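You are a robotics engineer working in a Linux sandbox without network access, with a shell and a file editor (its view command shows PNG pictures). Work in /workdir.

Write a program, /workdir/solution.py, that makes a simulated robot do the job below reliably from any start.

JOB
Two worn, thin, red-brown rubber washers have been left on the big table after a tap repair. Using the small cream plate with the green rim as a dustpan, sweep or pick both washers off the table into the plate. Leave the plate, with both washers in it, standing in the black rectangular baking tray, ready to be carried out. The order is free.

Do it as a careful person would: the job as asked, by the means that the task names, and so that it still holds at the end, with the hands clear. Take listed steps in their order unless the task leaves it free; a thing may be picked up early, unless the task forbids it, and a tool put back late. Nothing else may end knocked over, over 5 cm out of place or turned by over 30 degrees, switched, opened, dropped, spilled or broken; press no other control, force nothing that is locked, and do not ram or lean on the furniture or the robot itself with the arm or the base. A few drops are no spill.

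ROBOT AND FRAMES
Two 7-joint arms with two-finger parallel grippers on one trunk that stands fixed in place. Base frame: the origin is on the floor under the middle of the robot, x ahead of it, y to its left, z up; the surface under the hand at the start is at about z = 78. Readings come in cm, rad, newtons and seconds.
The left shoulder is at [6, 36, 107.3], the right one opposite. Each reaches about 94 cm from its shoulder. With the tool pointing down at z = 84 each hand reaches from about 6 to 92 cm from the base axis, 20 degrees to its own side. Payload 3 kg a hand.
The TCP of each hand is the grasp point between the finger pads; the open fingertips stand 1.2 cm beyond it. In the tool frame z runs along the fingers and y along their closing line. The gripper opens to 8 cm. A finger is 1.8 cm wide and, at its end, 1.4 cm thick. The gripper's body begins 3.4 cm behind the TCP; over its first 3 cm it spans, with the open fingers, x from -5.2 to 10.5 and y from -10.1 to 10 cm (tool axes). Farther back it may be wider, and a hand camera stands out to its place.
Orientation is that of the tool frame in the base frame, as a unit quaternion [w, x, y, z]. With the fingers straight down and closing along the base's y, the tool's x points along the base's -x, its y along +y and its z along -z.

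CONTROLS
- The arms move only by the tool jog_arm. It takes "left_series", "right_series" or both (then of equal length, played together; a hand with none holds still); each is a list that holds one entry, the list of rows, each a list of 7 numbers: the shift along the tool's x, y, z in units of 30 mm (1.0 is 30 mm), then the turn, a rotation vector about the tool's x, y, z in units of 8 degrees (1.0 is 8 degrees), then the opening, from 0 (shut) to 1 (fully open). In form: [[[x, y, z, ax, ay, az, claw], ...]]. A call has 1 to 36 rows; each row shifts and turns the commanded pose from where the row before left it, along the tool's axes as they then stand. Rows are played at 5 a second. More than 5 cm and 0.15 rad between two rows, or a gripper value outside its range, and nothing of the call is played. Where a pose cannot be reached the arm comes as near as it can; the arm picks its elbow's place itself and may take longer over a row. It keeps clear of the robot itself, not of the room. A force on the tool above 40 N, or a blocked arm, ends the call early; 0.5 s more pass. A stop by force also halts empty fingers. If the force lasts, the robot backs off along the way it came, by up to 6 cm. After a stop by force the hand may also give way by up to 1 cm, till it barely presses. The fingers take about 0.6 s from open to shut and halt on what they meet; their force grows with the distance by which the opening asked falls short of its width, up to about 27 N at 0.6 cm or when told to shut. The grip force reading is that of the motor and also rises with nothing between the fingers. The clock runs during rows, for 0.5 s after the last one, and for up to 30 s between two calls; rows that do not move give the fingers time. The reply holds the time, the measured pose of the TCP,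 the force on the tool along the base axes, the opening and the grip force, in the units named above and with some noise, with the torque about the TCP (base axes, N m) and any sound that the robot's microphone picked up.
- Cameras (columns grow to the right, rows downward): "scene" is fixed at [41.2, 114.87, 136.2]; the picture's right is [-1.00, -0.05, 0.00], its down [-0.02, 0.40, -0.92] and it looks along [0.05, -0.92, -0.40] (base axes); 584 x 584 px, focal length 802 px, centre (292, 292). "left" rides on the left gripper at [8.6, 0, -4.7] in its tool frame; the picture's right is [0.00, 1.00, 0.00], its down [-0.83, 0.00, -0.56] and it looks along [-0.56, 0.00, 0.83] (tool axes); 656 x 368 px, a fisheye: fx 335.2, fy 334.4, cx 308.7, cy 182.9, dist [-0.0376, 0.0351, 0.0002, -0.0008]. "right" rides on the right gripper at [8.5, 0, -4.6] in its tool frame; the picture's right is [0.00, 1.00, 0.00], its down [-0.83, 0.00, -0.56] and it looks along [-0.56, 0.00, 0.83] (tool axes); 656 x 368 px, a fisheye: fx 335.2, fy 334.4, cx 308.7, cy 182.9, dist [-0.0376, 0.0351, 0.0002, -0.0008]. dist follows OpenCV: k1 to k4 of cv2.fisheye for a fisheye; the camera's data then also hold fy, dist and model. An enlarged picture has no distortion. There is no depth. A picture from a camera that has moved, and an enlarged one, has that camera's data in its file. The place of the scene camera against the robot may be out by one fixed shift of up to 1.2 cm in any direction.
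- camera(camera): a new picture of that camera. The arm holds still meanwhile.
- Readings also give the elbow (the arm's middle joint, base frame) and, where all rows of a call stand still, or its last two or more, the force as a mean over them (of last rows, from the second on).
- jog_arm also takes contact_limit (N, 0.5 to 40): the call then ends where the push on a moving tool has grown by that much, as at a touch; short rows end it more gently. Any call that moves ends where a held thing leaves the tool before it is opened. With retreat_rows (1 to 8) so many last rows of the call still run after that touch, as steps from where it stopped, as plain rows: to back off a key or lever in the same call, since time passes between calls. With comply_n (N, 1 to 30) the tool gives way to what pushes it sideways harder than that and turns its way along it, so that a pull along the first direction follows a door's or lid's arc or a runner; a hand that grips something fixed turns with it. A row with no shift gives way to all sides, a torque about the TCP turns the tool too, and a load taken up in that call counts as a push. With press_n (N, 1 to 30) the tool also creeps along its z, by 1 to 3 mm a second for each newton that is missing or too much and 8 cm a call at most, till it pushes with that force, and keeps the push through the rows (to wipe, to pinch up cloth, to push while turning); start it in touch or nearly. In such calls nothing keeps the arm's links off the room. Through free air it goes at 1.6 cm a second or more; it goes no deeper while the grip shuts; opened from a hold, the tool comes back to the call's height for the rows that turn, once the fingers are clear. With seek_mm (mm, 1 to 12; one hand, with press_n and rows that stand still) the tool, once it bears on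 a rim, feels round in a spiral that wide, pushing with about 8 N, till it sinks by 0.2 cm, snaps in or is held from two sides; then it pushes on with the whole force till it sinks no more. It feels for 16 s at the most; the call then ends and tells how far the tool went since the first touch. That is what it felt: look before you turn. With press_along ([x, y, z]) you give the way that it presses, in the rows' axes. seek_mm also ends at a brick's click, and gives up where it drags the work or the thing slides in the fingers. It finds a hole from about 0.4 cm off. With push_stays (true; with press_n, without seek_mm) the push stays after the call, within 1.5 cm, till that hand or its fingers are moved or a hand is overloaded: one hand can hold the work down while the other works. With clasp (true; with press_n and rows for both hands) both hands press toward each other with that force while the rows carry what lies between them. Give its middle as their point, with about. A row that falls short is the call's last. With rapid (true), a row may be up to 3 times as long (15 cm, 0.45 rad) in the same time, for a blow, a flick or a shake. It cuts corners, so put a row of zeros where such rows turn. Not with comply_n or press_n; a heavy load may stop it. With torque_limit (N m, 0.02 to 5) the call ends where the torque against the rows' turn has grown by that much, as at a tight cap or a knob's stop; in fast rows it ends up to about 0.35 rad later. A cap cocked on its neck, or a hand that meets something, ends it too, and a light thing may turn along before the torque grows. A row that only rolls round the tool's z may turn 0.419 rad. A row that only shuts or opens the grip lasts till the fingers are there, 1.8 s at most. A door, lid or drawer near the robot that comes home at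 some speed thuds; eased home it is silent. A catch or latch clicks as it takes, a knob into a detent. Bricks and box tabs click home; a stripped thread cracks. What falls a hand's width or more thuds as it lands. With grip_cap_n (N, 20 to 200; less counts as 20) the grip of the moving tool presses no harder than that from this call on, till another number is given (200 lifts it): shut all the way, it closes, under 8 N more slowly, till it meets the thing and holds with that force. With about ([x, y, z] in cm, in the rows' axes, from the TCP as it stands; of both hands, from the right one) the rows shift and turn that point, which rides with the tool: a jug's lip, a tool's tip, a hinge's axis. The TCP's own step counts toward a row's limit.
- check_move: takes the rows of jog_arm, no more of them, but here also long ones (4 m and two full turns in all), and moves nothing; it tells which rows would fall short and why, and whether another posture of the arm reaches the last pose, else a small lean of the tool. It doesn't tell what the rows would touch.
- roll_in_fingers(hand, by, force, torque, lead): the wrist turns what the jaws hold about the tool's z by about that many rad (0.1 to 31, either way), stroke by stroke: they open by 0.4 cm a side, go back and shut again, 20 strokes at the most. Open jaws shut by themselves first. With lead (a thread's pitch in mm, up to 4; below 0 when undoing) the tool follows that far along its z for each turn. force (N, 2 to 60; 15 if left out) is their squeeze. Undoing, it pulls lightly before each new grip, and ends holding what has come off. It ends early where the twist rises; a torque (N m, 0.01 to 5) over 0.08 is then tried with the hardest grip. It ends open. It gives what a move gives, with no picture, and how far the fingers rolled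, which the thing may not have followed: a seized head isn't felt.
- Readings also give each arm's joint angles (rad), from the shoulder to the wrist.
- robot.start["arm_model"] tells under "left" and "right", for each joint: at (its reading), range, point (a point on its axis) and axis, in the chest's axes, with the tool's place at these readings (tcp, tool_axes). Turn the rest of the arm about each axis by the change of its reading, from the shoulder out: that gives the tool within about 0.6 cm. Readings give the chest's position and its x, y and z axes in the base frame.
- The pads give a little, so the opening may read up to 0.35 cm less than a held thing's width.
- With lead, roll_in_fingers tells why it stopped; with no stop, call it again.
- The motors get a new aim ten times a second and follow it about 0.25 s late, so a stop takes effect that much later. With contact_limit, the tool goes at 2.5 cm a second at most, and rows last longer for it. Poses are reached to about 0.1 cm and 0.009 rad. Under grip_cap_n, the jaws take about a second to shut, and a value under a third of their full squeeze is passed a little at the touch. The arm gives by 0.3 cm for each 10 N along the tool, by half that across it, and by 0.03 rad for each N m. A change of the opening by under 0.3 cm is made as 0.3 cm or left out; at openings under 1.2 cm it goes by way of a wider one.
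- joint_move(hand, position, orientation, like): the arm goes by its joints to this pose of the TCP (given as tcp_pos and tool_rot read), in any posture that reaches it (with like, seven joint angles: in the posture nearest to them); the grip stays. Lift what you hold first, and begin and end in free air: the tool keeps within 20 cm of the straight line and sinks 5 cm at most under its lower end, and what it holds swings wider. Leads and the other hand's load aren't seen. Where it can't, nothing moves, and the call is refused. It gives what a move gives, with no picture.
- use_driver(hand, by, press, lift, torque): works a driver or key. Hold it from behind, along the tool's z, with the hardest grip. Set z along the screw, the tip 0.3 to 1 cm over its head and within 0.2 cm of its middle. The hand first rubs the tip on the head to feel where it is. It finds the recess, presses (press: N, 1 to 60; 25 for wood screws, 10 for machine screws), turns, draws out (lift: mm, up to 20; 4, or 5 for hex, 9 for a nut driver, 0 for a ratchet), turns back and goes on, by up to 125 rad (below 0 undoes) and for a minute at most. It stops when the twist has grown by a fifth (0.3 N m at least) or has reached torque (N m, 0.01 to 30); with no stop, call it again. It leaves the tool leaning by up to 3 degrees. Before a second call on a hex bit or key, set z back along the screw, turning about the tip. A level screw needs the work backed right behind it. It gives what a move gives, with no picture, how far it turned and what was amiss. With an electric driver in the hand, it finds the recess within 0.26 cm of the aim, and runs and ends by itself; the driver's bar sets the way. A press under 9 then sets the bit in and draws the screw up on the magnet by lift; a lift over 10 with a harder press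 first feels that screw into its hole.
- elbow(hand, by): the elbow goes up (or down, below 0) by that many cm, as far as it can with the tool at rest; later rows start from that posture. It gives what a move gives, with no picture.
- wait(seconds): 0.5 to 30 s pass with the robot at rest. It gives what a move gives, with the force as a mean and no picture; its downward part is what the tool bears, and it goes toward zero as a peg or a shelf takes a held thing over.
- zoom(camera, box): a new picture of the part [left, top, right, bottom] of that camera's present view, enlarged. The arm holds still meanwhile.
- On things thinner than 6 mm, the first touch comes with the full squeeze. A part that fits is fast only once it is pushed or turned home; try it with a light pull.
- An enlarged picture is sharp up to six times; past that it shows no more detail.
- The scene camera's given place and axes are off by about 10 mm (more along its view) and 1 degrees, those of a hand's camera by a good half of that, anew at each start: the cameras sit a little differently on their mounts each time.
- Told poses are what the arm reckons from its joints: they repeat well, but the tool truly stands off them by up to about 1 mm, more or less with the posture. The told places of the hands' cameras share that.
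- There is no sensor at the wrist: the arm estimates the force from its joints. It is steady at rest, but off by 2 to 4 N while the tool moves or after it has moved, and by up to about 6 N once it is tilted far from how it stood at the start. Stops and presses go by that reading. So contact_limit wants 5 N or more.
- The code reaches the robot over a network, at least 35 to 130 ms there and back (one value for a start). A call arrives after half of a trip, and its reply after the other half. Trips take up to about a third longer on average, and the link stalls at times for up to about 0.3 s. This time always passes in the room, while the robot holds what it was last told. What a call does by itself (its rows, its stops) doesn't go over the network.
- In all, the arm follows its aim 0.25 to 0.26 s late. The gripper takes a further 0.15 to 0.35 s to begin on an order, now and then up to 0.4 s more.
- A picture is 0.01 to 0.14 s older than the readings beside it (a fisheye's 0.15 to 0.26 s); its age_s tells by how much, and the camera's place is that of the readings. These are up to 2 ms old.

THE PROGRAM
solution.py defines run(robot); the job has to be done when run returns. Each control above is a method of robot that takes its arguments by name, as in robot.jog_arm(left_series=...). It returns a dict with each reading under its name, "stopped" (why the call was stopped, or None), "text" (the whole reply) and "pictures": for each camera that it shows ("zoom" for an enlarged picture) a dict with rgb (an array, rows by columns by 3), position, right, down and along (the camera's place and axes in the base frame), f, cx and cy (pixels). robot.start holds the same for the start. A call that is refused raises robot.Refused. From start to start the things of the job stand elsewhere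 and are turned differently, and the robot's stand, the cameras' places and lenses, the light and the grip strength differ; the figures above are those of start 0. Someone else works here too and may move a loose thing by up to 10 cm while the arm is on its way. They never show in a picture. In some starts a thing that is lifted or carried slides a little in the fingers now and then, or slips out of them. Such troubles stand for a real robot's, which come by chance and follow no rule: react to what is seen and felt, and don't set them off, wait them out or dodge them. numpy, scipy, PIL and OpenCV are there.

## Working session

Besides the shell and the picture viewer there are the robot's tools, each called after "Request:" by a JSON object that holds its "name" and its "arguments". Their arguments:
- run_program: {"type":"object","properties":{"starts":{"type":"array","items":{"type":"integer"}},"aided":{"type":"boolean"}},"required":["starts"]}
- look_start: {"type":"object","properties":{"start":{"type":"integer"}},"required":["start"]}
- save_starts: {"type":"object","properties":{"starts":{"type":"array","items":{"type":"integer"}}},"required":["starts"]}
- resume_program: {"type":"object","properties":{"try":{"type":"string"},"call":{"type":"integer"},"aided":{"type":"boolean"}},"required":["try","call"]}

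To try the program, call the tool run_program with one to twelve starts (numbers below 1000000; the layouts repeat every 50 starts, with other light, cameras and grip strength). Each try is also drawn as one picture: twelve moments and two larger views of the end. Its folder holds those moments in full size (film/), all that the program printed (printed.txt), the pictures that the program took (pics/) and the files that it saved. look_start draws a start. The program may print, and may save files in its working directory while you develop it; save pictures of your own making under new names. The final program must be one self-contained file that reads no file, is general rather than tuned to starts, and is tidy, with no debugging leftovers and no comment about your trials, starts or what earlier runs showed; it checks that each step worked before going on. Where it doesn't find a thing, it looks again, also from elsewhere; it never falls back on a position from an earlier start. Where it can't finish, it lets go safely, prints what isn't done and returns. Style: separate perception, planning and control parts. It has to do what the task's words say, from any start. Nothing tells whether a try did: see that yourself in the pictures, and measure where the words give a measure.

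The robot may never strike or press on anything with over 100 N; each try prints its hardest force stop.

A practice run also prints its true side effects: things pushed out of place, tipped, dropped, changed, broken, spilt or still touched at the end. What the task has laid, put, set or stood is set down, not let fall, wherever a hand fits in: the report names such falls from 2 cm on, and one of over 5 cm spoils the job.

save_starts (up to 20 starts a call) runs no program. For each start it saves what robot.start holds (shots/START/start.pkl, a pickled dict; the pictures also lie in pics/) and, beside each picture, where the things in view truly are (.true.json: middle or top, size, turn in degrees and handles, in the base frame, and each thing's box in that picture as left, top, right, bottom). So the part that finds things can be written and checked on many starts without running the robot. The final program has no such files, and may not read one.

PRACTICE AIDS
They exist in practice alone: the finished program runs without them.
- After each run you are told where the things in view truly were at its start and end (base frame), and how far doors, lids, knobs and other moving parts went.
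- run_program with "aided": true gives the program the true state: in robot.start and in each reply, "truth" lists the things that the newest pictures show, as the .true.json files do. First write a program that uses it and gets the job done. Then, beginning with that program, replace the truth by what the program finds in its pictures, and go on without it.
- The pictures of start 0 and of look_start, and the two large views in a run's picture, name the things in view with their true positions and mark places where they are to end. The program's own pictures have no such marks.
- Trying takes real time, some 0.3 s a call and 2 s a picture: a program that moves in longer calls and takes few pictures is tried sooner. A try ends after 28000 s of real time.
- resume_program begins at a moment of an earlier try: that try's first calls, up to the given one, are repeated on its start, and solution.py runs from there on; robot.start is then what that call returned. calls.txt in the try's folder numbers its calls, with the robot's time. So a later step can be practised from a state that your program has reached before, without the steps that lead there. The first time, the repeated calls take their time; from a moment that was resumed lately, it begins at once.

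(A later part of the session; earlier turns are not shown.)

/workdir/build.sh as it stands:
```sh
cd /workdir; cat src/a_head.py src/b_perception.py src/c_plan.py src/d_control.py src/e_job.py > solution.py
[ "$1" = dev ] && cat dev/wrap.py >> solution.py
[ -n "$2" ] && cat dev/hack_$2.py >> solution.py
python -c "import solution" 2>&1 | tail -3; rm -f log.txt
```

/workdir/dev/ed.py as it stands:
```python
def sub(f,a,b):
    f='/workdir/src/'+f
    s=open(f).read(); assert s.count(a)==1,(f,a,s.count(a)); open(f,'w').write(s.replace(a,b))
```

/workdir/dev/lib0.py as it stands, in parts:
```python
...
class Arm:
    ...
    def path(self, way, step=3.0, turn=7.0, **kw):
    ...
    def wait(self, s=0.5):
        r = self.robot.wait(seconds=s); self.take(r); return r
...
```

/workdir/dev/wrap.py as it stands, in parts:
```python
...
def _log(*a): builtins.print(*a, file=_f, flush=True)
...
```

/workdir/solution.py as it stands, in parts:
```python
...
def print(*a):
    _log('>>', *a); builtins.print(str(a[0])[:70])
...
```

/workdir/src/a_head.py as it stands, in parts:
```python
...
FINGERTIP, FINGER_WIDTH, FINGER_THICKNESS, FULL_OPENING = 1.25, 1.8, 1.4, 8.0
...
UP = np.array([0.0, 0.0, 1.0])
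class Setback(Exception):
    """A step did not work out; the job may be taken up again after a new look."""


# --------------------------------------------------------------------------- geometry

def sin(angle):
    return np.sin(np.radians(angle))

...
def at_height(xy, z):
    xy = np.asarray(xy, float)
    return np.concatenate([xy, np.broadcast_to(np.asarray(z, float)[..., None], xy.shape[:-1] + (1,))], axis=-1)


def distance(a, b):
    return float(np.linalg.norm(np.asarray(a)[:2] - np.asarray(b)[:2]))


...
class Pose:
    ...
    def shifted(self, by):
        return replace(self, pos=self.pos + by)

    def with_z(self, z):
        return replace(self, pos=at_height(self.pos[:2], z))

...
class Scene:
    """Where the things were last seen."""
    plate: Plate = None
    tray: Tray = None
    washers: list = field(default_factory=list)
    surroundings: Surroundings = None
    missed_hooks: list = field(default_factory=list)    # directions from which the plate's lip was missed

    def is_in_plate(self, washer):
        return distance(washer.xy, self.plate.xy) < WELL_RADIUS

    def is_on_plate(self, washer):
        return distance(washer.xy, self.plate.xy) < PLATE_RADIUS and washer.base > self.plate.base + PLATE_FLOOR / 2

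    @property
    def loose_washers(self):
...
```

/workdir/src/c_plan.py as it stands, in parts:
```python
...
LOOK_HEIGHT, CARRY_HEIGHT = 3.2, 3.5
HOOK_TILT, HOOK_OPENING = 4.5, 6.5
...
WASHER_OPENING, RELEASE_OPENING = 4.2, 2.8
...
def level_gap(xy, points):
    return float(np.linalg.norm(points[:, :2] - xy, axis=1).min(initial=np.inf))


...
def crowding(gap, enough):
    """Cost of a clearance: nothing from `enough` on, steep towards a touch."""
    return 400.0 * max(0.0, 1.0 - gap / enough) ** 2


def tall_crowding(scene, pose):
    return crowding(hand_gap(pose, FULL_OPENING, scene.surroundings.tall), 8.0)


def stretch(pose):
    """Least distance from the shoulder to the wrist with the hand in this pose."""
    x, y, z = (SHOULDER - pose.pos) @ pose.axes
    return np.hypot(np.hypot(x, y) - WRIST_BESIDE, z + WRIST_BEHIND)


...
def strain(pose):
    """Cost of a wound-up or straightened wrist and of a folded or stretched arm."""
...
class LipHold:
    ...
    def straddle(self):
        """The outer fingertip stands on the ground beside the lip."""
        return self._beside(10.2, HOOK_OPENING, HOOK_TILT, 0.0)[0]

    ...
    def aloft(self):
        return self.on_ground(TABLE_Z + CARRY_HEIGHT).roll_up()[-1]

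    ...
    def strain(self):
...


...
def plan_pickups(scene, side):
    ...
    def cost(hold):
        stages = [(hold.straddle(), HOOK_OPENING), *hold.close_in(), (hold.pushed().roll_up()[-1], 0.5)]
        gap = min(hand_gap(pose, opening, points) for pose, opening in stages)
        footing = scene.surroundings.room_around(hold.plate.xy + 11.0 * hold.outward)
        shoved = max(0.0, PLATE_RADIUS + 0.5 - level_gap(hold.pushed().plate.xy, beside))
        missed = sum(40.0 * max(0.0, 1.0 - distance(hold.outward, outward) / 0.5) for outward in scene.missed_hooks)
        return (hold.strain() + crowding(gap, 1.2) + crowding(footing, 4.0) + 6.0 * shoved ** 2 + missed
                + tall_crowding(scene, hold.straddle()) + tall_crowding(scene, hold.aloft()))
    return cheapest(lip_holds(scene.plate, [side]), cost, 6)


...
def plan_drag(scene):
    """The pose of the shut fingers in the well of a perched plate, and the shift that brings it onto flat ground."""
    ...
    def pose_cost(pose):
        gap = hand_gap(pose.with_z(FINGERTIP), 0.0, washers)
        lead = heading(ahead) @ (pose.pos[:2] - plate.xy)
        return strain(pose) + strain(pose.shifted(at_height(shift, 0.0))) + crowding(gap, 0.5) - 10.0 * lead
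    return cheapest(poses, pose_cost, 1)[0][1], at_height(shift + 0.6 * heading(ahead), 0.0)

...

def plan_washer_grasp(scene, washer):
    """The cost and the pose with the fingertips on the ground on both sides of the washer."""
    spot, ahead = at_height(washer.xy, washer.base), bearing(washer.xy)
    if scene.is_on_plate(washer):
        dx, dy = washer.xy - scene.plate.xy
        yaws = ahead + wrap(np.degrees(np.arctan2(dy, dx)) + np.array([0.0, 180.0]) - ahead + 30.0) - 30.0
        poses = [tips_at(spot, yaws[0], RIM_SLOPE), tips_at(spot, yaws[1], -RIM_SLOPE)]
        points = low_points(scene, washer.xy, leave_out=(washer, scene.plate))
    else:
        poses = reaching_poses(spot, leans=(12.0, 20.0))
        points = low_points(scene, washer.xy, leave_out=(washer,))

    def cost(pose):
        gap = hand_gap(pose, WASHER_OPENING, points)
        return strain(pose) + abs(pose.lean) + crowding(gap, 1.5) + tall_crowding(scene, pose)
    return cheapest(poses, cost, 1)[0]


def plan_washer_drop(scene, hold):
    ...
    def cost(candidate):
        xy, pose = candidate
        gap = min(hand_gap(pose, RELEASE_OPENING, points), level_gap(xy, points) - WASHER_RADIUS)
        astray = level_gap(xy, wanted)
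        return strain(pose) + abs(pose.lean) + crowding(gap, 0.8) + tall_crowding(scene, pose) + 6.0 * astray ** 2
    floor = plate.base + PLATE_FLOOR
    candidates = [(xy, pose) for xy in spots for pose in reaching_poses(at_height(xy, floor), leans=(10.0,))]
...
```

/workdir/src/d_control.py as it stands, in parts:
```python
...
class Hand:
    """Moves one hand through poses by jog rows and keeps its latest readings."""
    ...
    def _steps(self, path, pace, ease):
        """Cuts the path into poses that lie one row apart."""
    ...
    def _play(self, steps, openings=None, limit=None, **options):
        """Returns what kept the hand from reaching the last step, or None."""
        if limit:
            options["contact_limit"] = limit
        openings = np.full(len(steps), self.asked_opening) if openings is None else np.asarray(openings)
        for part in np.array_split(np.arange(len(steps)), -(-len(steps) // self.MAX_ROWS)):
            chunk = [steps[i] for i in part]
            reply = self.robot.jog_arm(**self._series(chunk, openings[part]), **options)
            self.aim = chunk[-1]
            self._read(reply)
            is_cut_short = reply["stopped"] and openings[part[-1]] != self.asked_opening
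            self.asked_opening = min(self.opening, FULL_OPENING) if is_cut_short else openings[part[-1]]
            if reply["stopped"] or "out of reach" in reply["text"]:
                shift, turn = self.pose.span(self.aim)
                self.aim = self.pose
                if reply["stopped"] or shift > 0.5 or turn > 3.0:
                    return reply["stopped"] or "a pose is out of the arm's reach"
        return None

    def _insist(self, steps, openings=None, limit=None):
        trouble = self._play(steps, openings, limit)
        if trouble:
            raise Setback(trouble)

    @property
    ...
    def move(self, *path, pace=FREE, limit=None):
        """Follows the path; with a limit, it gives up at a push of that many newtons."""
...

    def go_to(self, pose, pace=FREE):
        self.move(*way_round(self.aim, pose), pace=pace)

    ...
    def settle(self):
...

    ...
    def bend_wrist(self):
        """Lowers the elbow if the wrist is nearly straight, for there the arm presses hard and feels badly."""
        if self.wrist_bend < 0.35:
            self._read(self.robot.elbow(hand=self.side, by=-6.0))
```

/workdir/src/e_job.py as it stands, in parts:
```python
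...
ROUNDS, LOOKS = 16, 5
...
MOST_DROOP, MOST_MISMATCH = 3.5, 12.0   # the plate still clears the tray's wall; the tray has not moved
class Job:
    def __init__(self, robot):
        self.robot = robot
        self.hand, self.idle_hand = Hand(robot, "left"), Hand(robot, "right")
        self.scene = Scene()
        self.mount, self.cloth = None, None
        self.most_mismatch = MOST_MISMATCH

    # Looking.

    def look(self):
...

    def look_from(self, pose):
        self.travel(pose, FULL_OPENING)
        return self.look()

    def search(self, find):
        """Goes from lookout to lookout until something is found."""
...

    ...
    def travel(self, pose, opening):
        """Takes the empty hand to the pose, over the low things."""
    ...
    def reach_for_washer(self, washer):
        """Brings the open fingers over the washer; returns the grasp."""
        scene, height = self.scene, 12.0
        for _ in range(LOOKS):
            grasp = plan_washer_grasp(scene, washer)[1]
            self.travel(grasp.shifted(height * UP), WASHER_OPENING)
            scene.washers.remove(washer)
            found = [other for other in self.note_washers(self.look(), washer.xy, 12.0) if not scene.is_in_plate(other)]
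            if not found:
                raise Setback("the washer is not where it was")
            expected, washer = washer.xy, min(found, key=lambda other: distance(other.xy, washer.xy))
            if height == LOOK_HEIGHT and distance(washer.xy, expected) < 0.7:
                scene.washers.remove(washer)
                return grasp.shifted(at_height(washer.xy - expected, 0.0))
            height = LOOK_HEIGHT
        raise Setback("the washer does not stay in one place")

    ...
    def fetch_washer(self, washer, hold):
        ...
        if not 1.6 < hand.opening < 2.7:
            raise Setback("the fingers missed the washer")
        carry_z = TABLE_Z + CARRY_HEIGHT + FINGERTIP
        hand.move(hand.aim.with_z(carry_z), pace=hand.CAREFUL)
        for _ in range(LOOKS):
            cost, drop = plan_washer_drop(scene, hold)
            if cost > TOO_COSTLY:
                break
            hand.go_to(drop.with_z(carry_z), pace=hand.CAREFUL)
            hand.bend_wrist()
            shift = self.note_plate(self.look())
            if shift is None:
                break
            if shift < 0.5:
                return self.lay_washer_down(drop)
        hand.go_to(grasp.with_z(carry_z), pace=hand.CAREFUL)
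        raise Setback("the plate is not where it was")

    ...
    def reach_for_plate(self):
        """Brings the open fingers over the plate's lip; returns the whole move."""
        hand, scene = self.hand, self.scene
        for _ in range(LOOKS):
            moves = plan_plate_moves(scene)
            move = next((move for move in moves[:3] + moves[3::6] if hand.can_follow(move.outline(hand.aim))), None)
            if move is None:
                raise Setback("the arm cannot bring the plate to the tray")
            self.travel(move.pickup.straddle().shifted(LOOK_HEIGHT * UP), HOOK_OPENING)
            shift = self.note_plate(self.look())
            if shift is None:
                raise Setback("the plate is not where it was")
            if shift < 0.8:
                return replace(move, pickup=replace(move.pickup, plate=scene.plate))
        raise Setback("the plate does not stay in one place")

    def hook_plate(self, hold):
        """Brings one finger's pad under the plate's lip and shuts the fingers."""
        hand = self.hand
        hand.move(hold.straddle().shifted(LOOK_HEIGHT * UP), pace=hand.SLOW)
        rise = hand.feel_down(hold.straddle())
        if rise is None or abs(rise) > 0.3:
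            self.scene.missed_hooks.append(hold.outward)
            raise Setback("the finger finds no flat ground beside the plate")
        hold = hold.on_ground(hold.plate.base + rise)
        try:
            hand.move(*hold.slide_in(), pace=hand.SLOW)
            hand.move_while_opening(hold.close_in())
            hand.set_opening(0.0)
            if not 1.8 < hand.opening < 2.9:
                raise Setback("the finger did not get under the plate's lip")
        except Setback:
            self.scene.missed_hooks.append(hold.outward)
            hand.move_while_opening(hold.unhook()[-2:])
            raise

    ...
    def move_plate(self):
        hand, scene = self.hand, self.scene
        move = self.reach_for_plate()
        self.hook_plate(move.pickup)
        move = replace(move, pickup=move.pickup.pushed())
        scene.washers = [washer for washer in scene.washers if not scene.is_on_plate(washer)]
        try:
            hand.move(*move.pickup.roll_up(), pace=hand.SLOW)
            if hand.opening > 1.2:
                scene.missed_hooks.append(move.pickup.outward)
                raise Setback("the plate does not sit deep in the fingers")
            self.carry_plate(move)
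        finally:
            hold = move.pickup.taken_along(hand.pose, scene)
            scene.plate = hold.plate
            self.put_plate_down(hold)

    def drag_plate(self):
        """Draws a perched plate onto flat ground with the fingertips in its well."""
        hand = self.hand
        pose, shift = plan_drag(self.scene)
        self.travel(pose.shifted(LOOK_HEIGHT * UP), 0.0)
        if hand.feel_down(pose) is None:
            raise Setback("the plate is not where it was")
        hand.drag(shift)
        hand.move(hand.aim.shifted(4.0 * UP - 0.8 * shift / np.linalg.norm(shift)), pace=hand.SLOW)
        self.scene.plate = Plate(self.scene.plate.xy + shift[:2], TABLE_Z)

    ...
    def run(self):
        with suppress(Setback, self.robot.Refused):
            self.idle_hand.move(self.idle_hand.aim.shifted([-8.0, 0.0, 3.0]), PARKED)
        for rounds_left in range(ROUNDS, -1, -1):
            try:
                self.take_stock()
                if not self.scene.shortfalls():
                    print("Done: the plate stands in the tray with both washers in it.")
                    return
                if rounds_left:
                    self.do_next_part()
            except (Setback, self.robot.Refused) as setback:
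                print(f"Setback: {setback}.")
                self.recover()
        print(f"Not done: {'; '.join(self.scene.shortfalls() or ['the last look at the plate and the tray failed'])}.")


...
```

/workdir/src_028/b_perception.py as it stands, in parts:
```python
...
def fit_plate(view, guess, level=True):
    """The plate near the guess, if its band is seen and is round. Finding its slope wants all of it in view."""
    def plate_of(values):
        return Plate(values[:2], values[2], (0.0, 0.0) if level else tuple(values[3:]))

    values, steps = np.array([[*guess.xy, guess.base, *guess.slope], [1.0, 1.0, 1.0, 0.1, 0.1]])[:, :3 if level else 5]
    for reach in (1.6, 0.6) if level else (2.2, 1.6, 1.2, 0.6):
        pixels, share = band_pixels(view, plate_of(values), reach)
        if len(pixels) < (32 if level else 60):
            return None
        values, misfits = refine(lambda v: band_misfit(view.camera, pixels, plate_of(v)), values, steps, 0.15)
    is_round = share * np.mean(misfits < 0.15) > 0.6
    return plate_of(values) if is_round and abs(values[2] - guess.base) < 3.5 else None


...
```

```bash
cd /workdir && cp -r src src_032 && cat dev/ed.py && python - <<'E'
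import sys; sys.path.insert(0,'dev')
from ed import sub
A,B,C,D,E_=['src/'+n for n in ('a_head.py','b_perception.py','c_plan.py','d_control.py','e_job.py')]
sub(B,"len(pixels) < (32 if level else 60)","len(pixels) < (20 if level else 60)")
sub(A,'''    missed_hooks: list = field(default_factory=list)    # directions from which the plate's lip was missed
''','''    mishaps: list = field(default_factory=list)     # poses of the hand from which a step went amiss
''')
sub(A,'''    """A step did not work out; the job may be taken up again after a new look."""

''','''    """A step did not work out; the job may be taken up again after a new look."""


class OutOfReach(Setback):
    """The arm fell short of a pose."""

''')
sub(C,'''def stretch(pose):
''','''def misgiving(scene, pose):
    """Cost of doing again what went amiss."""
    turns = [abs(pose.yaw - other.yaw) for other in scene.mishaps if distance(pose.pos, other.pos) < 8.0]
    return sum(30.0 * max(0.0, 1.0 - turn / 30.0) for turn in turns)


def stretch(pose):
''')
sub(C,'''        missed = sum(40.0 * max(0.0, 1.0 - distance(hold.outward, outward) / 0.5) for outward in scene.missed_hooks)
        return (hold.strain() + crowding(gap, 1.2) + crowding(footing, 4.0) + 6.0 * shoved ** 2 + missed
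                + tall_crowding(scene, hold.straddle()) + tall_crowding(scene, hold.aloft()))
''','''        return (hold.strain() + crowding(gap, 1.2) + crowding(footing, 4.0) + 6.0 * shoved ** 2
                + misgiving(scene, hold.straddle())
                + tall_crowding(scene, hold.straddle()) + tall_crowding(scene, hold.aloft()))
''')
sub(C,'''        return strain(pose) + strain(pose.shifted(at_height(shift, 0.0))) + crowding(gap, 0.5) - 10.0 * lead
''','''        end = pose.shifted(at_height(shift, 0.0))
        return strain(pose) + strain(end) + crowding(gap, 0.5) + misgiving(scene, pose) - 10.0 * lead
''')
sub(C,'''        return strain(pose) + abs(pose.lean) + crowding(gap, 1.5) + tall_crowding(scene, pose)
''','''        return reaching_cost(scene, pose) + crowding(gap, 1.5)
''')
sub(C,'''        astray = level_gap(xy, wanted)
        return strain(pose) + abs(pose.lean) + crowding(gap, 0.8) + tall_crowding(scene, pose) + 6.0 * astray ** 2
''','''        return reaching_cost(scene, pose) + crowding(gap, 0.8) + 6.0 * level_gap(xy, wanted) ** 2
''')
sub(C,'''def plan_washer_grasp(scene, washer):
''','''def reaching_cost(scene, pose):
    return strain(pose) + abs(pose.lean) + tall_crowding(scene, pose) + misgiving(scene, pose)


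def plan_washer_grasp(scene, washer):
''')
sub(D,'''        """Returns what kept the hand from reaching the last step, or None."""''','''        """Returns the setback that kept the hand from reaching the last step, or None."""''')
sub(D,'''                if reply["stopped"] or shift > 0.5 or turn > 3.0:
                    return reply["stopped"] or "a pose is out of the arm's reach"
''','''                if reply["stopped"]:
                    return Setback(reply["stopped"])
                if shift > 0.5 or turn > 3.0:
                    return OutOfReach("a pose is out of the arm's reach")
''')
sub(D,'''        trouble = self._play(steps, openings, limit)
        if trouble:
            raise Setback(trouble)
''','''        if setback := self._play(steps, openings, limit):
            raise setback
''')
sub(D,'''        """Lowers the elbow if the wrist is nearly straight, for there the arm presses hard and feels badly."""
        if self.wrist_bend < 0.35:
''','''        """Lowers the elbow if the wrist is nearly straight, for there the arm presses hard and feels badly.

        A folded arm needs more bend in hand, as its wrist straightens quickly when the hand sinks.
        """
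        if self.wrist_bend < np.interp(stretch(self.pose), (26.0, 34.0), (0.7, 0.35)):
''')
sub(E_,'''        self.most_mismatch = MOST_MISMATCH
''','''        self.most_mismatch = MOST_MISMATCH
        self.working_pose = None    # the pose that the present step depends on
''')
sub(E_,'''    def look_from(self, pose):
        self.travel(pose, FULL_OPENING)
''','''    def look_from(self, pose):
        with suppress(OutOfReach):
            self.travel(pose, FULL_OPENING)
''')
sub(E_,'''            grasp = plan_washer_grasp(scene, washer)[1]
''','''            self.working_pose = grasp = plan_washer_grasp(scene, washer)[1]
''')
sub(E_,'''                break
            hand.go_to(drop.with_z(carry_z), pace=hand.CAREFUL)
''','''                break
            self.working_pose = drop
            hand.go_to(drop.with_z(carry_z), pace=hand.CAREFUL)
''')
sub(E_,'''            self.travel(move.pickup.straddle().shifted(LOOK_HEIGHT * UP), HOOK_OPENING)
''','''            self.working_pose = move.pickup.straddle()
            self.travel(self.working_pose.shifted(LOOK_HEIGHT * UP), HOOK_OPENING)
''')
sub(E_,'''            self.scene.missed_hooks.append(hold.outward)
            raise Setback("the finger finds''','''            raise Setback("the finger finds''')
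sub(E_,'''            self.scene.missed_hooks.append(hold.outward)
            hand.move_while_opening''','''            hand.move_while_opening''')
sub(E_,'''                scene.missed_hooks.append(move.pickup.outward)
                raise Setback("the plate does not sit deep in the fingers")
''','''                raise Setback("the plate does not sit deep in the fingers")
            self.working_pose = None
''')
sub(E_,'''        pose, shift = plan_drag(self.scene)
''','''        pose, shift = plan_drag(self.scene)
        self.working_pose = pose
''')
sub(E_,'''        for rounds_left in range(ROUNDS, -1, -1):
            try:
''','''        for rounds_left in range(ROUNDS, -1, -1):
            self.working_pose = None
            try:
''')
sub(E_,'''                print(f"Setback: {setback}.")
''','''                print(f"Setback: {setback}.")
                if self.working_pose is not None:
                    self.scene.mishaps.append(self.working_pose)
''')
E
sh build.sh; grep -n "missed" solution.py; awk 'length>120' solution.py; python -m pyflakes solution.py 2>&1 | head
```

```text
def sub(f,a,b):
    f='/workdir/src/'+f
    s=open(f).read(); assert s.count(a)==1,(f,a,s.count(a)); open(f,'w').write(s.replace(a,b))
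210:    missed_hooks: list = field(default_factory=list)    # directions from which the plate's lip was missed
809:        missed = sum(40.0 * max(0.0, 1.0 - distance(hold.outward, outward) / 0.5) for outward in scene.missed_hooks)
810:        return (hold.strain() + crowding(gap, 1.2) + crowding(footing, 4.0) + 6.0 * shoved ** 2 + missed
1262:            raise Setback("the fingers missed the washer")
1303:            self.scene.missed_hooks.append(hold.outward)
1313:            self.scene.missed_hooks.append(hold.outward)
1366:                scene.missed_hooks.append(move.pickup.outward)
python3.13: No module named pyflakesTraceback (most recent call last):
  File "<stdin>", line 4, in <module>
  File "/workdir/dev/ed.py", line 3, in sub
    s=open(f).read(); assert s.count(a)==1,(f,a,s.count(a)); open(f,'w').write(s.replace(a,b))
      ~~~~^^^
FileNotFoundError: [Errno 2] No such file or directory: '/workdir/src/src/b_perception.py'
```

```bash
cd /workdir && python - <<'E'
import sys; sys.path.insert(0,'dev')
from ed import sub
A,B,C,D,E_=('a_head.py','b_perception.py','c_plan.py','d_control.py','e_job.py')
sub(B,"len(pixels) < (32 if level else 60)","len(pixels) < (20 if level else 60)")
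sub(A,'''    missed_hooks: list = field(default_factory=list)    # directions from which the plate's lip was missed
''','''    mishaps: list = field(default_factory=list)     # poses of the hand from which a step went amiss
''')
sub(A,'''    """A step did not work out; the job may be taken up again after a new look."""

''','''    """A step did not work out; the job may be taken up again after a new look."""


class OutOfReach(Setback):
    """The arm fell short of a pose."""

''')
sub(C,'''def stretch(pose):
''','''def misgiving(scene, pose):
    """Cost of doing again what went amiss."""
    turns = [abs(pose.yaw - other.yaw) for other in scene.mishaps if distance(pose.pos, other.pos) < 8.0]
    return sum(30.0 * max(0.0, 1.0 - turn / 30.0) for turn in turns)


def stretch(pose):
''')
sub(C,'''        missed = sum(40.0 * max(0.0, 1.0 - distance(hold.outward, outward) / 0.5) for outward in scene.missed_hooks)
        return (hold.strain() + crowding(gap, 1.2) + crowding(footing, 4.0) + 6.0 * shoved ** 2 + missed
                + tall_crowding(scene, hold.straddle()) + tall_crowding(scene, hold.aloft()))
''','''        return (hold.strain() + crowding(gap, 1.2) + crowding(footing, 4.0) + 6.0 * shoved ** 2
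                + misgiving(scene, hold.straddle())
                + tall_crowding(scene, hold.straddle()) + tall_crowding(scene, hold.aloft()))
''')
sub(C,'''        return strain(pose) + strain(pose.shifted(at_height(shift, 0.0))) + crowding(gap, 0.5) - 10.0 * lead
''','''        end = pose.shifted(at_height(shift, 0.0))
        return strain(pose) + strain(end) + crowding(gap, 0.5) + misgiving(scene, pose) - 10.0 * lead
''')
sub(C,'''        return strain(pose) + abs(pose.lean) + crowding(gap, 1.5) + tall_crowding(scene, pose)
''','''        return reaching_cost(scene, pose) + crowding(gap, 1.5)
''')
sub(C,'''        astray = level_gap(xy, wanted)
        return strain(pose) + abs(pose.lean) + crowding(gap, 0.8) + tall_crowding(scene, pose) + 6.0 * astray ** 2
''','''        return reaching_cost(scene, pose) + crowding(gap, 0.8) + 6.0 * level_gap(xy, wanted) ** 2
''')
sub(C,'''def plan_washer_grasp(scene, washer):
''','''def reaching_cost(scene, pose):
    return strain(pose) + abs(pose.lean) + tall_crowding(scene, pose) + misgiving(scene, pose)


def plan_washer_grasp(scene, washer):
''')
sub(D,'''        """Returns what kept the hand from reaching the last step, or None."""''','''        """Returns the setback that kept the hand from reaching the last step, or None."""''')
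sub(D,'''                if reply["stopped"] or shift > 0.5 or turn > 3.0:
                    return reply["stopped"] or "a pose is out of the arm's reach"
''','''                if reply["stopped"]:
                    return Setback(reply["stopped"])
                if shift > 0.5 or turn > 3.0:
                    return OutOfReach("a pose is out of the arm's reach")
''')
sub(D,'''        trouble = self._play(steps, openings, limit)
        if trouble:
            raise Setback(trouble)
''','''        if setback := self._play(steps, openings, limit):
            raise setback
''')
sub(D,'''        """Lowers the elbow if the wrist is nearly straight, for there the arm presses hard and feels badly."""
        if self.wrist_bend < 0.35:
''','''        """Lowers the elbow if the wrist is nearly straight, for there the arm presses hard and feels badly.

        A folded arm needs more bend in hand, as its wrist straightens quickly when the hand sinks.
        """
        if self.wrist_bend < np.interp(stretch(self.pose), (26.0, 34.0), (0.7, 0.35)):
''')
sub(E_,'''        self.most_mismatch = MOST_MISMATCH
''','''        self.most_mismatch = MOST_MISMATCH
        self.working_pose = None    # the pose that the present step depends on
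''')
sub(E_,'''    def look_from(self, pose):
        self.travel(pose, FULL_OPENING)
''','''    def look_from(self, pose):
        with suppress(OutOfReach):
            self.travel(pose, FULL_OPENING)
''')
sub(E_,'''            grasp = plan_washer_grasp(scene, washer)[1]
''','''            self.working_pose = grasp = plan_washer_grasp(scene, washer)[1]
''')
sub(E_,'''                break
            hand.go_to(drop.with_z(carry_z), pace=hand.CAREFUL)
''','''                break
            self.working_pose = drop
            hand.go_to(drop.with_z(carry_z), pace=hand.CAREFUL)
''')
sub(E_,'''            self.travel(move.pickup.straddle().shifted(LOOK_HEIGHT * UP), HOOK_OPENING)
''','''            self.working_pose = move.pickup.straddle()
            self.travel(self.working_pose.shifted(LOOK_HEIGHT * UP), HOOK_OPENING)
''')
sub(E_,'''            self.scene.missed_hooks.append(hold.outward)
            raise Setback("the finger finds''','''            raise Setback("the finger finds''')
sub(E_,'''            self.scene.missed_hooks.append(hold.outward)
            hand.move_while_opening''','''            hand.move_while_opening''')
sub(E_,'''                scene.missed_hooks.append(move.pickup.outward)
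                raise Setback("the plate does not sit deep in the fingers")
''','''                raise Setback("the plate does not sit deep in the fingers")
            self.working_pose = None
''')
sub(E_,'''        pose, shift = plan_drag(self.scene)
''','''        pose, shift = plan_drag(self.scene)
        self.working_pose = pose
''')
sub(E_,'''        for rounds_left in range(ROUNDS, -1, -1):
            try:
''','''        for rounds_left in range(ROUNDS, -1, -1):
            self.working_pose = None
            try:
''')
sub(E_,'''                print(f"Setback: {setback}.")
''','''                print(f"Setback: {setback}.")
                if self.working_pose is not None:
                    self.scene.mishaps.append(self.working_pose)
''')
E
sh build.sh; grep -n "missed" solution.py; awk 'length>120' solution.py; cp solution.py /tmp/sol_new.py; python dev/mc.py 1 40 2>&1 | tail -8; sh build.sh dev
```

```text
1282:            raise Setback("the fingers missed the washer")
plate d49 tray d55 w d30 c15 l0 w d21 c118 l-20 drop c1 l0 | room 2.5 16.3 bow 12 side -1 t0.5
plate d46 tray d54 w d42 c0 l0 w d36 c2 l0 drop c0 l0 | room 9.7 14.9 bow 8 side -1 t0.5
plate d52 tray d54 w d40 c3 l0 w d23 c29 l-20 drop c0 l0 | room 5.1 14.3 bow 12 side -1 t0.5
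plate d44 tray d40 w d35 c3 l0 w d37 c2 l0 drop c0 l0 | room 8.0 15.2 bow 2 side -1 t0.5
plate d49 tray d53 w d29 c18 l-12 w d36 c2 l0 drop c0 l0 | room 6.8 14.2 bow 6 side -1 t0.4
plate d34 tray d46 w d25 c32 l-20 w d40 c8 l0 drop c3 l0 | room 5.5 6.8 bow 0 side -1 t0.4
plate d46 tray d50 w d26 c57 l-12 w d37 c2 l0 drop c0 l0 | room 4.1 14.8 bow 8 side -1 t0.5
plate d49 tray d51 w d40 c2 l0 w d38 c3 l0 drop c0 l0 | room 12.6 11.9 bow 12 side -1 t0.5
```

Request:
{"name": "run_program", "arguments": {"starts": [47,97,121,123,124,74], "aided": true}}

```text
start 47: the program ran to its end; ended at 275 s after 173 calls; force stops 0; side effects: none; picture: runs/033_start47/film.png
truly, at the start (base frame, cm): tap washer middle [32.0, 41.0, 78.1], turned 90.0 degrees; small plate middle [33.6, 12.3, 79.2], turned -62.0 degrees; tap washer middle [43.5, 38.7, 78.1], turned -28.0 degrees; baking tray middle [49.3, 59.5, 79.2], turned -91.0 degrees; disc player plug middle [30.5, 85.0, 81.2], turned 90.0 degrees; cork middle [52.9, 35.0, 79.2], turned 90.0 degrees; empty carboy middle [79.5, 18.0, 103.0], turned 148.0 degrees; disc player cord middle [30.4, 97.4, 89.5]
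truly, at the end (base frame, cm): tap washer middle [46.9, 58.1, 79.0], turned 68.0 degrees; small plate middle [49.0, 59.2, 79.6], turned -42.0 degrees; tap washer middle [48.7, 54.5, 79.0], turned 16.0 degrees; baking tray middle [49.3, 59.5, 79.2], turned -91.0 degrees; cork middle [52.9, 35.0, 79.2], turned 90.0 degrees; disc player plug middle [30.5, 85.0, 81.2], turned 90.0 degrees; wrapped sweet middle [75.6, 64.0, 80.8], turned -52.0 degrees; wrapped sweet middle [74.3, 67.7, 79.2], turned -77.0 degrees; wrapped sweet middle [73.9, 71.5, 80.8], turned -102.0 degrees; wrapped sweet middle [77.4, 68.1, 82.4], turned -98.0 degrees; wrapped sweet middle [77.5, 68.8, 80.8], turned -80.0 degrees; wrapped sweet middle [78.8, 62.0, 79.2], turned -28.0 degrees; wrapped sweet middle [77.4, 69.5, 79.2], turned -89.0 degrees; wrapped sweet middle [75.9, 74.8, 79.2], turned -127.0 degrees
Done: the plate stands in the tray with both washers in it.

start 97: the program ran to its end; ended at 333 s after 204 calls; force stops 0; side effects: none; picture: runs/033_start97/film.png
truly, at the start (base frame, cm): tap washer middle [32.0, 41.0, 78.1], turned 90.0 degrees; small plate middle [33.6, 12.3, 79.2], turned -62.0 degrees; tap washer middle [43.5, 38.7, 78.1], turned -28.0 degrees; baking tray middle [49.3, 59.5, 79.2], turned -91.0 degrees; cork middle [52.9, 35.0, 79.2], turned 90.0 degrees; disc player plug middle [30.5, 85.0, 81.2], turned 90.0 degrees; empty carboy middle [79.5, 18.0, 103.0], turned 148.0 degrees; wrapped sweet middle [75.6, 64.0, 80.8], turned -52.0 degrees; wrapped sweet middle [74.3, 67.7, 79.2], turned -77.0 degrees; wrapped sweet middle [73.9, 71.5, 80.8], turned -102.0 degrees
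truly, at the end (base frame, cm): tap washer middle [50.1, 63.0, 79.0], turned 76.0 degrees; small plate middle [52.6, 65.0, 79.6], turned -38.0 degrees; tap washer middle [53.0, 61.7, 79.0], turned 4.0 degrees; baking tray middle [52.8, 65.4, 79.2], turned -91.0 degrees; disc player plug middle [30.5, 85.0, 81.2], turned 90.0 degrees; cork middle [52.9, 35.0, 79.2], turned 90.0 degrees; wrapped sweet middle [73.9, 71.5, 80.8], turned -102.0 degrees; wrapped sweet middle [75.6, 64.0, 80.8], turned -52.0 degrees; wrapped sweet middle [74.3, 67.7, 79.2], turned -77.0 degrees; wrapped sweet middle [77.4, 68.1, 82.4], turned -98.0 degrees; wrapped sweet middle [77.5, 68.8, 80.8], turned -80.0 degrees; wrapped sweet middle [77.4, 69.5, 79.2], turned -89.0 degrees; wrapped sweet middle [75.9, 74.8, 79.2], turned -127.0 degrees; wrapped sweet middle [78.8, 62.0, 79.2], turned -28.0 degrees; disc player cord middle [30.4, 97.4, 89.5]; wrapped sweet middle [78.6, 77.5, 80.8], turned -153.0 degrees
Setback: stopped in row 15 (left hand): the held thing left the tool; 
Done: the plate stands in the tray with both washers in it.

start 121: the program ran to its end; ended at 286 s after 174 calls; force stops 1, the hardest at 63 N; side effects: none; picture: runs/033_start121/film.png
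truly, at the start (base frame, cm): tap washer middle [34.5, 39.5, 78.1], turned -87.0 degrees; small plate middle [49.5, 5.9, 79.2], turned -94.0 degrees; tap washer middle [31.3, 23.9, 78.1], turned -66.0 degrees; baking tray middle [43.5, 58.5, 79.2], turned 10.0 degrees; cork middle [52.9, 35.0, 79.2], turned 90.0 degrees; empty carboy middle [79.5, 18.0, 103.0], turned 148.0 degrees; disc player plug middle [30.5, 85.0, 81.2], turned 90.0 degrees; wrapped sweet middle [75.6, 64.0, 80.8], turned -52.0 degrees; wrapped sweet middle [74.3, 67.6, 79.2], turned -77.0 degrees; wrapped sweet middle [73.9, 71.4, 80.8], turned -102.0 degrees; wrapped sweet middle [77.4, 68.0, 82.4], turned -98.0 degrees; wrapped sweet middle [78.9, 61.9, 79.2], turned -28.0 degrees; wrapped sweet middle [77.5, 68.8, 80.8], turned -80.0 degrees; wrapped sweet middle [77.4, 69.5, 79.2], turned -89.0 degrees
truly, at the end (base frame, cm): tap washer middle [40.9, 57.1, 79.0], turned -42.0 degrees; small plate middle [43.1, 58.3, 79.6], turned -97.0 degrees; tap washer middle [44.5, 55.7, 79.0], turned -94.0 degrees; baking tray middle [43.5, 58.5, 79.2], turned 10.0 degrees; cork middle [52.9, 35.0, 79.2], turned 90.0 degrees; disc player plug middle [30.5, 85.0, 81.2], turned 90.0 degrees; wrapped sweet middle [75.6, 64.0, 80.8], turned -52.0 degrees; disc player cord middle [30.5, 97.4, 89.5]
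Done: the plate stands in the tray with both washers in it.

start 123: the program ran to its end; ended at 285 s after 176 calls; force stops 0; side effects: none; picture: runs/033_start123/film.png
truly, at the start (base frame, cm): tap washer middle [37.6, 39.6, 78.1], turned 90.0 degrees; small plate middle [45.0, 5.4, 79.2], turned -61.0 degrees; tap washer middle [37.0, 31.8, 78.1], turned 176.0 degrees; baking tray middle [38.2, 59.8, 79.2], turned -17.0 degrees; cork middle [52.9, 35.0, 79.2], turned 90.0 degrees; empty carboy middle [79.5, 18.0, 103.0], turned 148.0 degrees; disc player plug middle [30.5, 85.0, 81.2], turned 90.0 degrees; wrapped sweet middle [75.6, 64.0, 80.8], turned -52.0 degrees; wrapped sweet middle [74.3, 67.7, 79.2], turned -77.0 degrees; wrapped sweet middle [73.9, 71.5, 80.8], turned -102.0 degrees; wrapped sweet middle [77.4, 68.1, 82.4], turned -98.0 degrees; wrapped sweet middle [78.8, 62.0, 79.2], turned -28.0 degrees; wrapped sweet middle [77.5, 68.8, 80.8], turned -80.0 degrees
truly, at the end (base frame, cm): tap washer middle [39.4, 58.3, 79.0], turned 37.0 degrees; small plate middle [37.7, 59.5, 79.6], turned -50.0 degrees; tap washer middle [35.5, 58.3, 79.0], turned -136.0 degrees; baking tray middle [38.2, 59.8, 79.2], turned -17.0 degrees; disc player plug middle [30.5, 85.0, 81.2], turned 90.0 degrees; cork middle [52.9, 35.0, 79.2], turned 90.0 degrees; disc player cord middle [30.4, 97.4, 89.5]
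Done: the plate stands in the tray with both washers in it.

start 124: the program ran to its end; ended at 271 s after 175 calls; force stops 0; side effects: none; picture: runs/033_start124/film.png
truly, at the start (base frame, cm): tap washer middle [36.9, 42.4, 78.1], turned 2.0 degrees; small plate middle [32.8, 20.9, 79.2], turned 112.0 degrees; tap washer middle [47.0, 33.5, 78.1], turned -175.0 degrees; baking tray middle [53.5, 62.1, 79.2], turned -92.0 degrees; cork middle [52.9, 35.0, 79.2], turned 90.0 degrees; empty carboy middle [79.5, 18.0, 103.0], turned 148.0 degrees; disc player plug middle [30.5, 85.0, 81.2], turned 90.0 degrees
truly, at the end (base frame, cm): tap washer middle [50.3, 62.2, 79.0], turned -16.0 degrees; small plate middle [52.9, 62.0, 79.6], turned 125.0 degrees; tap washer middle [52.0, 57.5, 79.0], turned 146.0 degrees; baking tray middle [53.5, 62.1, 79.2], turned -91.0 degrees; cork middle [52.9, 35.0, 79.2], turned 90.0 degrees; wrapped sweet middle [75.6, 64.0, 80.8], turned -52.0 degrees; wrapped sweet middle [73.9, 71.4, 80.8], turned -102.0 degrees; wrapped sweet middle [74.3, 67.6, 79.2], turned -77.0 degrees; disc player plug middle [30.5, 85.0, 81.2], turned 90.0 degrees; wrapped sweet middle [77.4, 68.0, 82.4], turned -98.0 degrees; wrapped sweet middle [77.5, 68.8, 80.8], turned -80.0 degrees; wrapped sweet middle [78.9, 61.9, 79.2], turned -28.0 degrees; wrapped sweet middle [77.4, 69.5, 79.2], turned -89.0 degrees; wrapped sweet middle [75.9, 74.7, 79.2], turned -127.0 degrees; wrapped sweet middle [82.5, 60.7, 80.8], turned 2.0 degrees; wrapped sweet middle [82.5, 69.5, 82.4], turned -84.0 degrees
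Done: the plate stands in the tray with both washers in it.

start 74: the program ran to its end; ended at 256 s after 165 calls; force stops 0; side effects: none; picture: runs/033_start74/film.png
truly, at the start (base frame, cm): tap washer middle [36.9, 42.4, 78.1], turned 2.0 degrees; small plate middle [32.8, 20.9, 79.2], turned 112.0 degrees; tap washer middle [47.0, 33.5, 78.1], turned -175.0 degrees; baking tray middle [53.5, 62.1, 79.2], turned -92.0 degrees; cork middle [52.9, 35.0, 79.2], turned 90.0 degrees; empty carboy middle [79.5, 18.0, 103.0], turned 148.0 degrees
truly, at the end (base frame, cm): tap washer middle [48.7, 53.7, 79.0], turned -3.0 degrees; small plate middle [52.7, 55.9, 79.6], turned 125.0 degrees; tap washer middle [52.1, 51.6, 79.0], turned 147.0 degrees; baking tray middle [53.5, 56.2, 79.2], turned -91.0 degrees; cork middle [52.9, 35.0, 79.2], turned 90.0 degrees; wrapped sweet middle [75.6, 64.0, 80.8], turned -52.0 degrees; wrapped sweet middle [74.3, 67.6, 79.2], turned -77.0 degrees; wrapped sweet middle [73.9, 71.4, 80.8], turned -102.0 degrees; wrapped sweet middle [77.4, 68.0, 82.4], turned -98.0 degrees; wrapped sweet middle [78.9, 61.9, 79.2], turned -28.0 degrees; wrapped sweet middle [77.5, 68.8, 80.8], turned -80.0 degrees; disc player plug middle [30.5, 85.0, 81.2], turned 90.0 degrees; wrapped sweet middle [77.4, 69.5, 79.2], turned -89.0 degrees; wrapped sweet middle [82.5, 60.7, 80.8], turned 2.0 degrees; wrapped sweet middle [75.9, 74.7, 79.2], turned -127.0 degrees; wrapped sweet middle [84.0, 64.4, 82.4], turned -6.0 degrees
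Done: the plate stands in the tray with both washers in it.
```

```bash
cd /workdir && grep -n -B9 -A3 "passed its limit" runs/033_start121/log.txt | cut -c1-220; echo; grep -h "bend_wrist" runs/033_*/log.txt | cut -c1-200; echo; grep -h "feel_down.*stopped" runs/033_*/log.txt | cut -c1-130
```

```text
19-28 reach_for_washer/travel/set_opening t51 p[43.6, 10.0, 101.9] w4.22 F[0, -1, 1] q[2.4, 0.1, 0.9, -0.1]  
20-30 travel/go_to/move t55 p[30.9, 24.2, 93.0] w4.22 F[1, -1, 1] q[2.9, 0.2, 0.9, -0.4]  
21-31 travel/go_to/move t56 p[30.9, 24.2, 91.4] w4.22 F[2, 0, 2] q[3.0, 0.2, 0.9, -0.4]  
22-33 look/keep/picture t57 p[30.9, 24.2, 91.5] w4.22 F[1, 0, 2] q[3.0, 0.2, 0.9, -0.4]  
23-34 travel/go_to/move t60 p[31.2, 24.1, 82.6] w4.22 F[0, -1, 1] q[3.0, -0.0, 0.5, -0.2]  
24-35 reach_for_washer/travel/bend_wrist t62 p[31.2, 24.1, 82.6] w4.22 F[1, 0, 1] q[2.9, 1.0, 0.8, -0.9]  
25-37 look/keep/picture t63 p[31.2, 24.1, 82.6] w4.22 F[1, 0, 1] q[2.9, 1.0, 0.7, -0.9]  
26-38 do_next_part/fetch_washer/move t64 p[31.3, 24.0, 82.6] w4.22 F[0, 0, 1] q[2.9, 1.0, 0.8, -0.9]  
27-40 do_next_part/fetch_washer/feel_down t67 p[31.3, 24.0, 80.2] w4.22 F[1, -1, 2] q[2.9, 1.0, 0.7, -0.9]  
28:42 do_next_part/fetch_washer/feel_down t71 p[31.2, 24.0, 79.4] w4.22 F[0, 0, 1] q[2.9, 1.1, 0.7, -1.0]  !! stopped in row 11 (left hand): the force on the tool passed its limit at 63 N (the reading
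29-43 do_next_part/fetch_washer/set_opening t74 p[31.2, 24.1, 79.4] w2.22 F[2, -1, 1] q[2.9, 1.1, 0.7, -0.9] washer(34.5,39.5,78.1)/0 washer(31.3,23.9,78.2)/0 
30-45 do_next_part/fetch_washer/move t76 p[31.3, 24.0, 82.7] w2.22 F[0, 0, 1] q[2.9, 1.0, 0.7, -0.9] washer(34.5,39.5,78.1)/0 washer(31.3,23.9,81.5)/0 
31-46 fetch_washer/go_to/move t82 p[51.3, 4.8, 82.8] w2.22 F[1, 0, 2] q[2.1, 1.0, 0.8, -1.1] washer(34.5,39.5,78.1)/0 washer(51.4,4.3,81.6)/12 

35 reach_for_washer/travel/bend_wrist t62 p[31.2, 24.1, 82.6] w4.22 F[1, 0, 1] q[2.9, 1.0, 0.8, -0.9]  
71 reach_for_washer/travel/bend_wrist t124 p[34.6, 39.6, 82.4] w4.22 F[1, 0, 1] q[2.9, 1.3, 0.6, -2.1]  
30 reach_for_washer/travel/bend_wrist t57 p[37.6, 39.9, 91.3] w4.2 F[0, 2, 0] q[2.9, -0.9, 0.8, -0.3]  
34 reach_for_washer/travel/bend_wrist t61 p[37.6, 39.6, 82.4] w4.2 F[1, 1, 0] q[2.9, -0.7, 0.3, -0.0]  !!  | left hand out of reach, approached as far as the arm can: row 1
70 reach_for_washer/travel/bend_wrist t122 p[37.0, 31.8, 82.5] w4.2 F[1, 0, 0] q[2.9, -0.8, 0.3, -0.0]  !!  | left hand out of reach, approached as far as the arm can: row 1
33 reach_for_washer/travel/bend_wrist t58 p[47.1, 33.5, 82.4] w4.19 F[1, 0, 0] q[2.6, -1.1, 0.6, 0.4]  
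45 do_next_part/fetch_washer/bend_wrist t77 p[32.9, 18.9, 82.8] w2.21 F[0, -1, 0] q[2.9, -0.8, 0.3, 0.0] washer(36.9,42.4,78.1)/0 washer(32.9,19.1,81.8)/1 !!  | left hand out of reach, approached as f
49 do_next_part/fetch_washer/bend_wrist t82 p[36.7, 12.5, 82.8] w2.21 F[1, 0, 0] q[2.7, -1.2, 0.7, 0.3]  
74 reach_for_washer/travel/bend_wrist t119 p[37.0, 42.5, 82.4] w4.19 F[1, 0, 2] q[2.9, -0.8, 0.3, 0.4]  !!  | left hand out of reach, approached as far as the arm can: row 1
86 do_next_part/fetch_washer/bend_wrist t140 p[34.3, 15.2, 82.7] w2.21 F[1, 0, 0] q[2.8, -1.2, 0.6, 1.0] washer(34.2,15.3,81.7)/1 washer(36.6,12.7,78.6)/0 
35 reach_for_washer/travel/bend_wrist t63 p[43.5, 38.6, 82.5] w4.22 F[2, 0, 2] q[2.7, -1.2, 0.6, -0.6]  
71 reach_for_washer/travel/bend_wrist t120 p[31.8, 41.0, 82.6] w4.14 F[0, 1, 2] q[3.0, -0.8, 0.6, 0.5]  !!  | left hand out of reach, approached as far as the arm can: row 1
83 do_next_part/fetch_washer/bend_wrist t141 p[31.1, 13.0, 82.7] w2.22 F[0, 1, 2] q[2.8, 1.2, 0.6, -0.7] washer(31.5,12.6,81.6)/12 washer(33.8,10.4,78.6)/0 
106 reach_for_plate/travel/bend_wrist t175 p[38.1, 17.5, 82.8] w6.51 F[1, 0, 2] q[2.7, 1.3, 0.8, -1.1]  
33 reach_for_washer/travel/bend_wrist t58 p[47.1, 33.5, 82.4] w4.2 F[0, -1, -1] q[2.6, -1.1, 0.7, 0.6]  
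45 do_next_part/fetch_washer/bend_wrist t77 p[32.8, 18.9, 82.7] w2.23 F[0, 0, -2] q[2.9, -0.8, 0.3, 0.0]  !!  | left hand out of reach, approached as far as the arm can: row 1
70 reach_for_washer/travel/bend_wrist t114 p[36.9, 42.4, 82.5] w4.16 F[-1, 0, -1] q[2.9, -0.8, 0.3, 0.4]  !!  | left hand out of reach, approached as far as the arm can: row 1
82 do_next_part/fetch_washer/bend_wrist t132 p[30.0, 21.6, 82.7] w2.22 F[2, 0, -1] q[2.9, -0.7, 0.5, 0.7] washer(29.7,21.7,81.7)/11 washer(32.7,18.8,78.6)/0 !!  | left hand out of reach, approached as
33 reach_for_washer/travel/bend_wrist t62 p[43.5, 38.7, 82.4] w4.2 F[0, 0, 1] q[2.7, 1.2, 0.6, -2.2]  

42 do_next_part/fetch_washer/feel_down t71 p[31.2, 24.0, 79.4] w4.22 F[0, 0, 1] q[2.9, 1.1, 0.7, -1.0]  !! stopped in row 11 (left
78 do_next_part/fetch_washer/feel_down t133 p[34.5, 39.4, 79.3] w4.22 F[1, 0, 2] q[2.9, 1.5, 0.6, -2.2]  !! stopped in row 11 (lef
111 move_plate/hook_plate/feel_down t189 p[51.6, 12.7, 79.6] w6.51 F[1, 0, 2] q[2.2, 1.3, 0.9, -0.6]  !! stopped in row 12 (left h
41 do_next_part/fetch_washer/feel_down t70 p[37.6, 39.6, 79.2] w4.2 F[2, 0, 1] q[2.9, -1.0, 0.2, 0.2]  !! stopped in row 11 (left 
77 do_next_part/fetch_washer/feel_down t132 p[37.1, 31.8, 79.2] w4.2 F[1, 1, 1] q[2.9, 0.9, 0.1, -1.2]  !! stopped in row 11 (left
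110 move_plate/hook_plate/feel_down t188 p[46.0, 12.3, 79.6] w6.5 F[-1, 1, 1] q[2.4, 1.5, 1.1, -0.6]  !! stopped in row 11 (left h
40 do_next_part/fetch_washer/feel_down t67 p[47.1, 33.4, 79.2] w4.19 F[0, 0, 1] q[2.6, -1.2, 0.6, 0.5]  !! stopped in row 11 (left
81 do_next_part/fetch_washer/feel_down t128 p[37.0, 42.4, 79.3] w4.19 F[1, 0, 2] q[2.9, -1.0, 0.2, 0.5]  !! stopped in row 9 (left
115 move_plate/hook_plate/feel_down t181 p[40.9, 20.1, 79.6] w6.46 F[0, 0, 2] q[2.6, -1.3, 0.6, 0.6]  !! stopped in row 9 (left ha
42 do_next_part/fetch_washer/feel_down t71 p[43.5, 38.5, 79.3] w4.22 F[1, 1, 1] q[2.7, -1.3, 0.6, -0.5]  !! stopped in row 10 (lef
78 do_next_part/fetch_washer/feel_down t128 p[31.7, 41.0, 79.4] w4.14 F[1, 0, 3] q[3.0, -0.6, 0.4, 0.4]  !! stopped in row 9 (left
113 move_plate/hook_plate/feel_down t184 p[38.3, 17.5, 79.6] w6.47 F[0, 1, 2] q[2.6, 1.4, 0.8, -1.2]  !! stopped in row 11 (left h
40 do_next_part/fetch_washer/feel_down t67 p[47.0, 33.4, 79.2] w4.2 F[0, 0, -1] q[2.6, -1.2, 0.6, 0.7]  !! stopped in row 11 (left
77 do_next_part/fetch_washer/feel_down t122 p[36.9, 42.3, 79.3] w4.15 F[-1, -1, 0] q[2.9, -1.0, 0.2, 0.5]  !! stopped in row 9 (le
111 move_plate/hook_plate/feel_down t173 p[37.2, 26.1, 79.6] w6.5 F[0, 0, 0] q[2.8, -1.6, 1.1, 0.5]  !! stopped in row 11 (left ha
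40 do_next_part/fetch_washer/feel_down t72 p[43.7, 38.7, 79.2] w4.2 F[-1, 0, 1] q[2.6, 1.3, 0.6, -2.3]  !! stopped in row 12 (left
75 do_next_part/fetch_washer/feel_down t130 p[31.9, 41.1, 79.4] w4.17 F[0, 0, 0] q[2.9, 1.4, 1.0, -0.9]  !! stopped in row 12 (lef
105 do_next_part/fetch_washer/feel_down t180 p[33.9, 28.0, 79.4] w4.17 F[0, 0, 0] q[2.8, 1.5, 1.3, -0.5]  !! stopped in row 11 (le
138 move_plate/hook_plate/feel_down t232 p[38.2, 17.7, 79.6] w6.5 F[-1, 1, 1] q[2.6, 1.6, 1.2, -1.2]  !! stopped in row 12 (left h
```

```bash
cd /workdir && python - <<'E'
import sys; sys.path.insert(0,'dev')
from ed import sub
sub('d_control.py','''        """Lowers the elbow if the wrist is nearly straight, for there the arm presses hard and feels badly.

        A folded arm needs more bend in hand, as its wrist straightens quickly when the hand sinks.
        """
        if self.wrist_bend < np.interp(stretch(self.pose), (26.0, 34.0), (0.7, 0.35)):
''','''        """Lowers the elbow if the wrist is nearly straight, for there the arm presses hard and feels badly."""
        if self.wrist_bend < 0.35:
''')
E
cat > dev/hack_touch2.py <<'E'

# ---- experiment: ways to touch the table with a folded arm, round the first washer near the shoulder
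import re
class _Done(Exception): pass
_feel = Hand.feel_down
def _feel2(hand, g, beyond=0.7):
    if stretch(g) > 28 or hand.asked_opening != WASHER_OPENING: return _feel(hand, g, beyond)
    rng = np.random.default_rng(1)
    _log('EXP', np.round(g.pos, 2), g.yaw, g.lean, stretch(g))
    hand.robot = hand.robot._r
    for rep in range(14):
        for mode in ('p0.1', 'p0.03', 'eased'):
            hand.move(g.shifted(2.0 * UP), pace=hand.SLOW)
            hand.move(g.shifted((0.65 + rng.uniform(0, 0.1)) * UP), pace=hand.SLOW); hand.settle()
            if mode == 'eased':
                t = hand._play(hand._steps([g.shifted(-0.05 * UP)], (0.1, 1), True))
            else:
                t = hand._play(hand._steps([g.shifted(-0.35 * UP)], (float(mode[1:]), 1), False), limit=6.0)
            r = hand.robot.wait(seconds=0.5)
            m = re.search(r'limit at (\d+)', str(t))
            _log(f"T {mode} {m.group(1) if m else '-'} q6 {hand.wrist_bend:.2f} rise {hand.pose.pos[2] - g.pos[2]:.2f} Fz {r['left_contact_force'][2]:.1f}", str(t) if rep == 0 else '')
    hand.move(g.shifted(4.0 * UP), pace=hand.SLOW)
    raise _Done
Hand.feel_down = _feel2
E
sh build.sh dev touch2
```

```text
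(no output)
```

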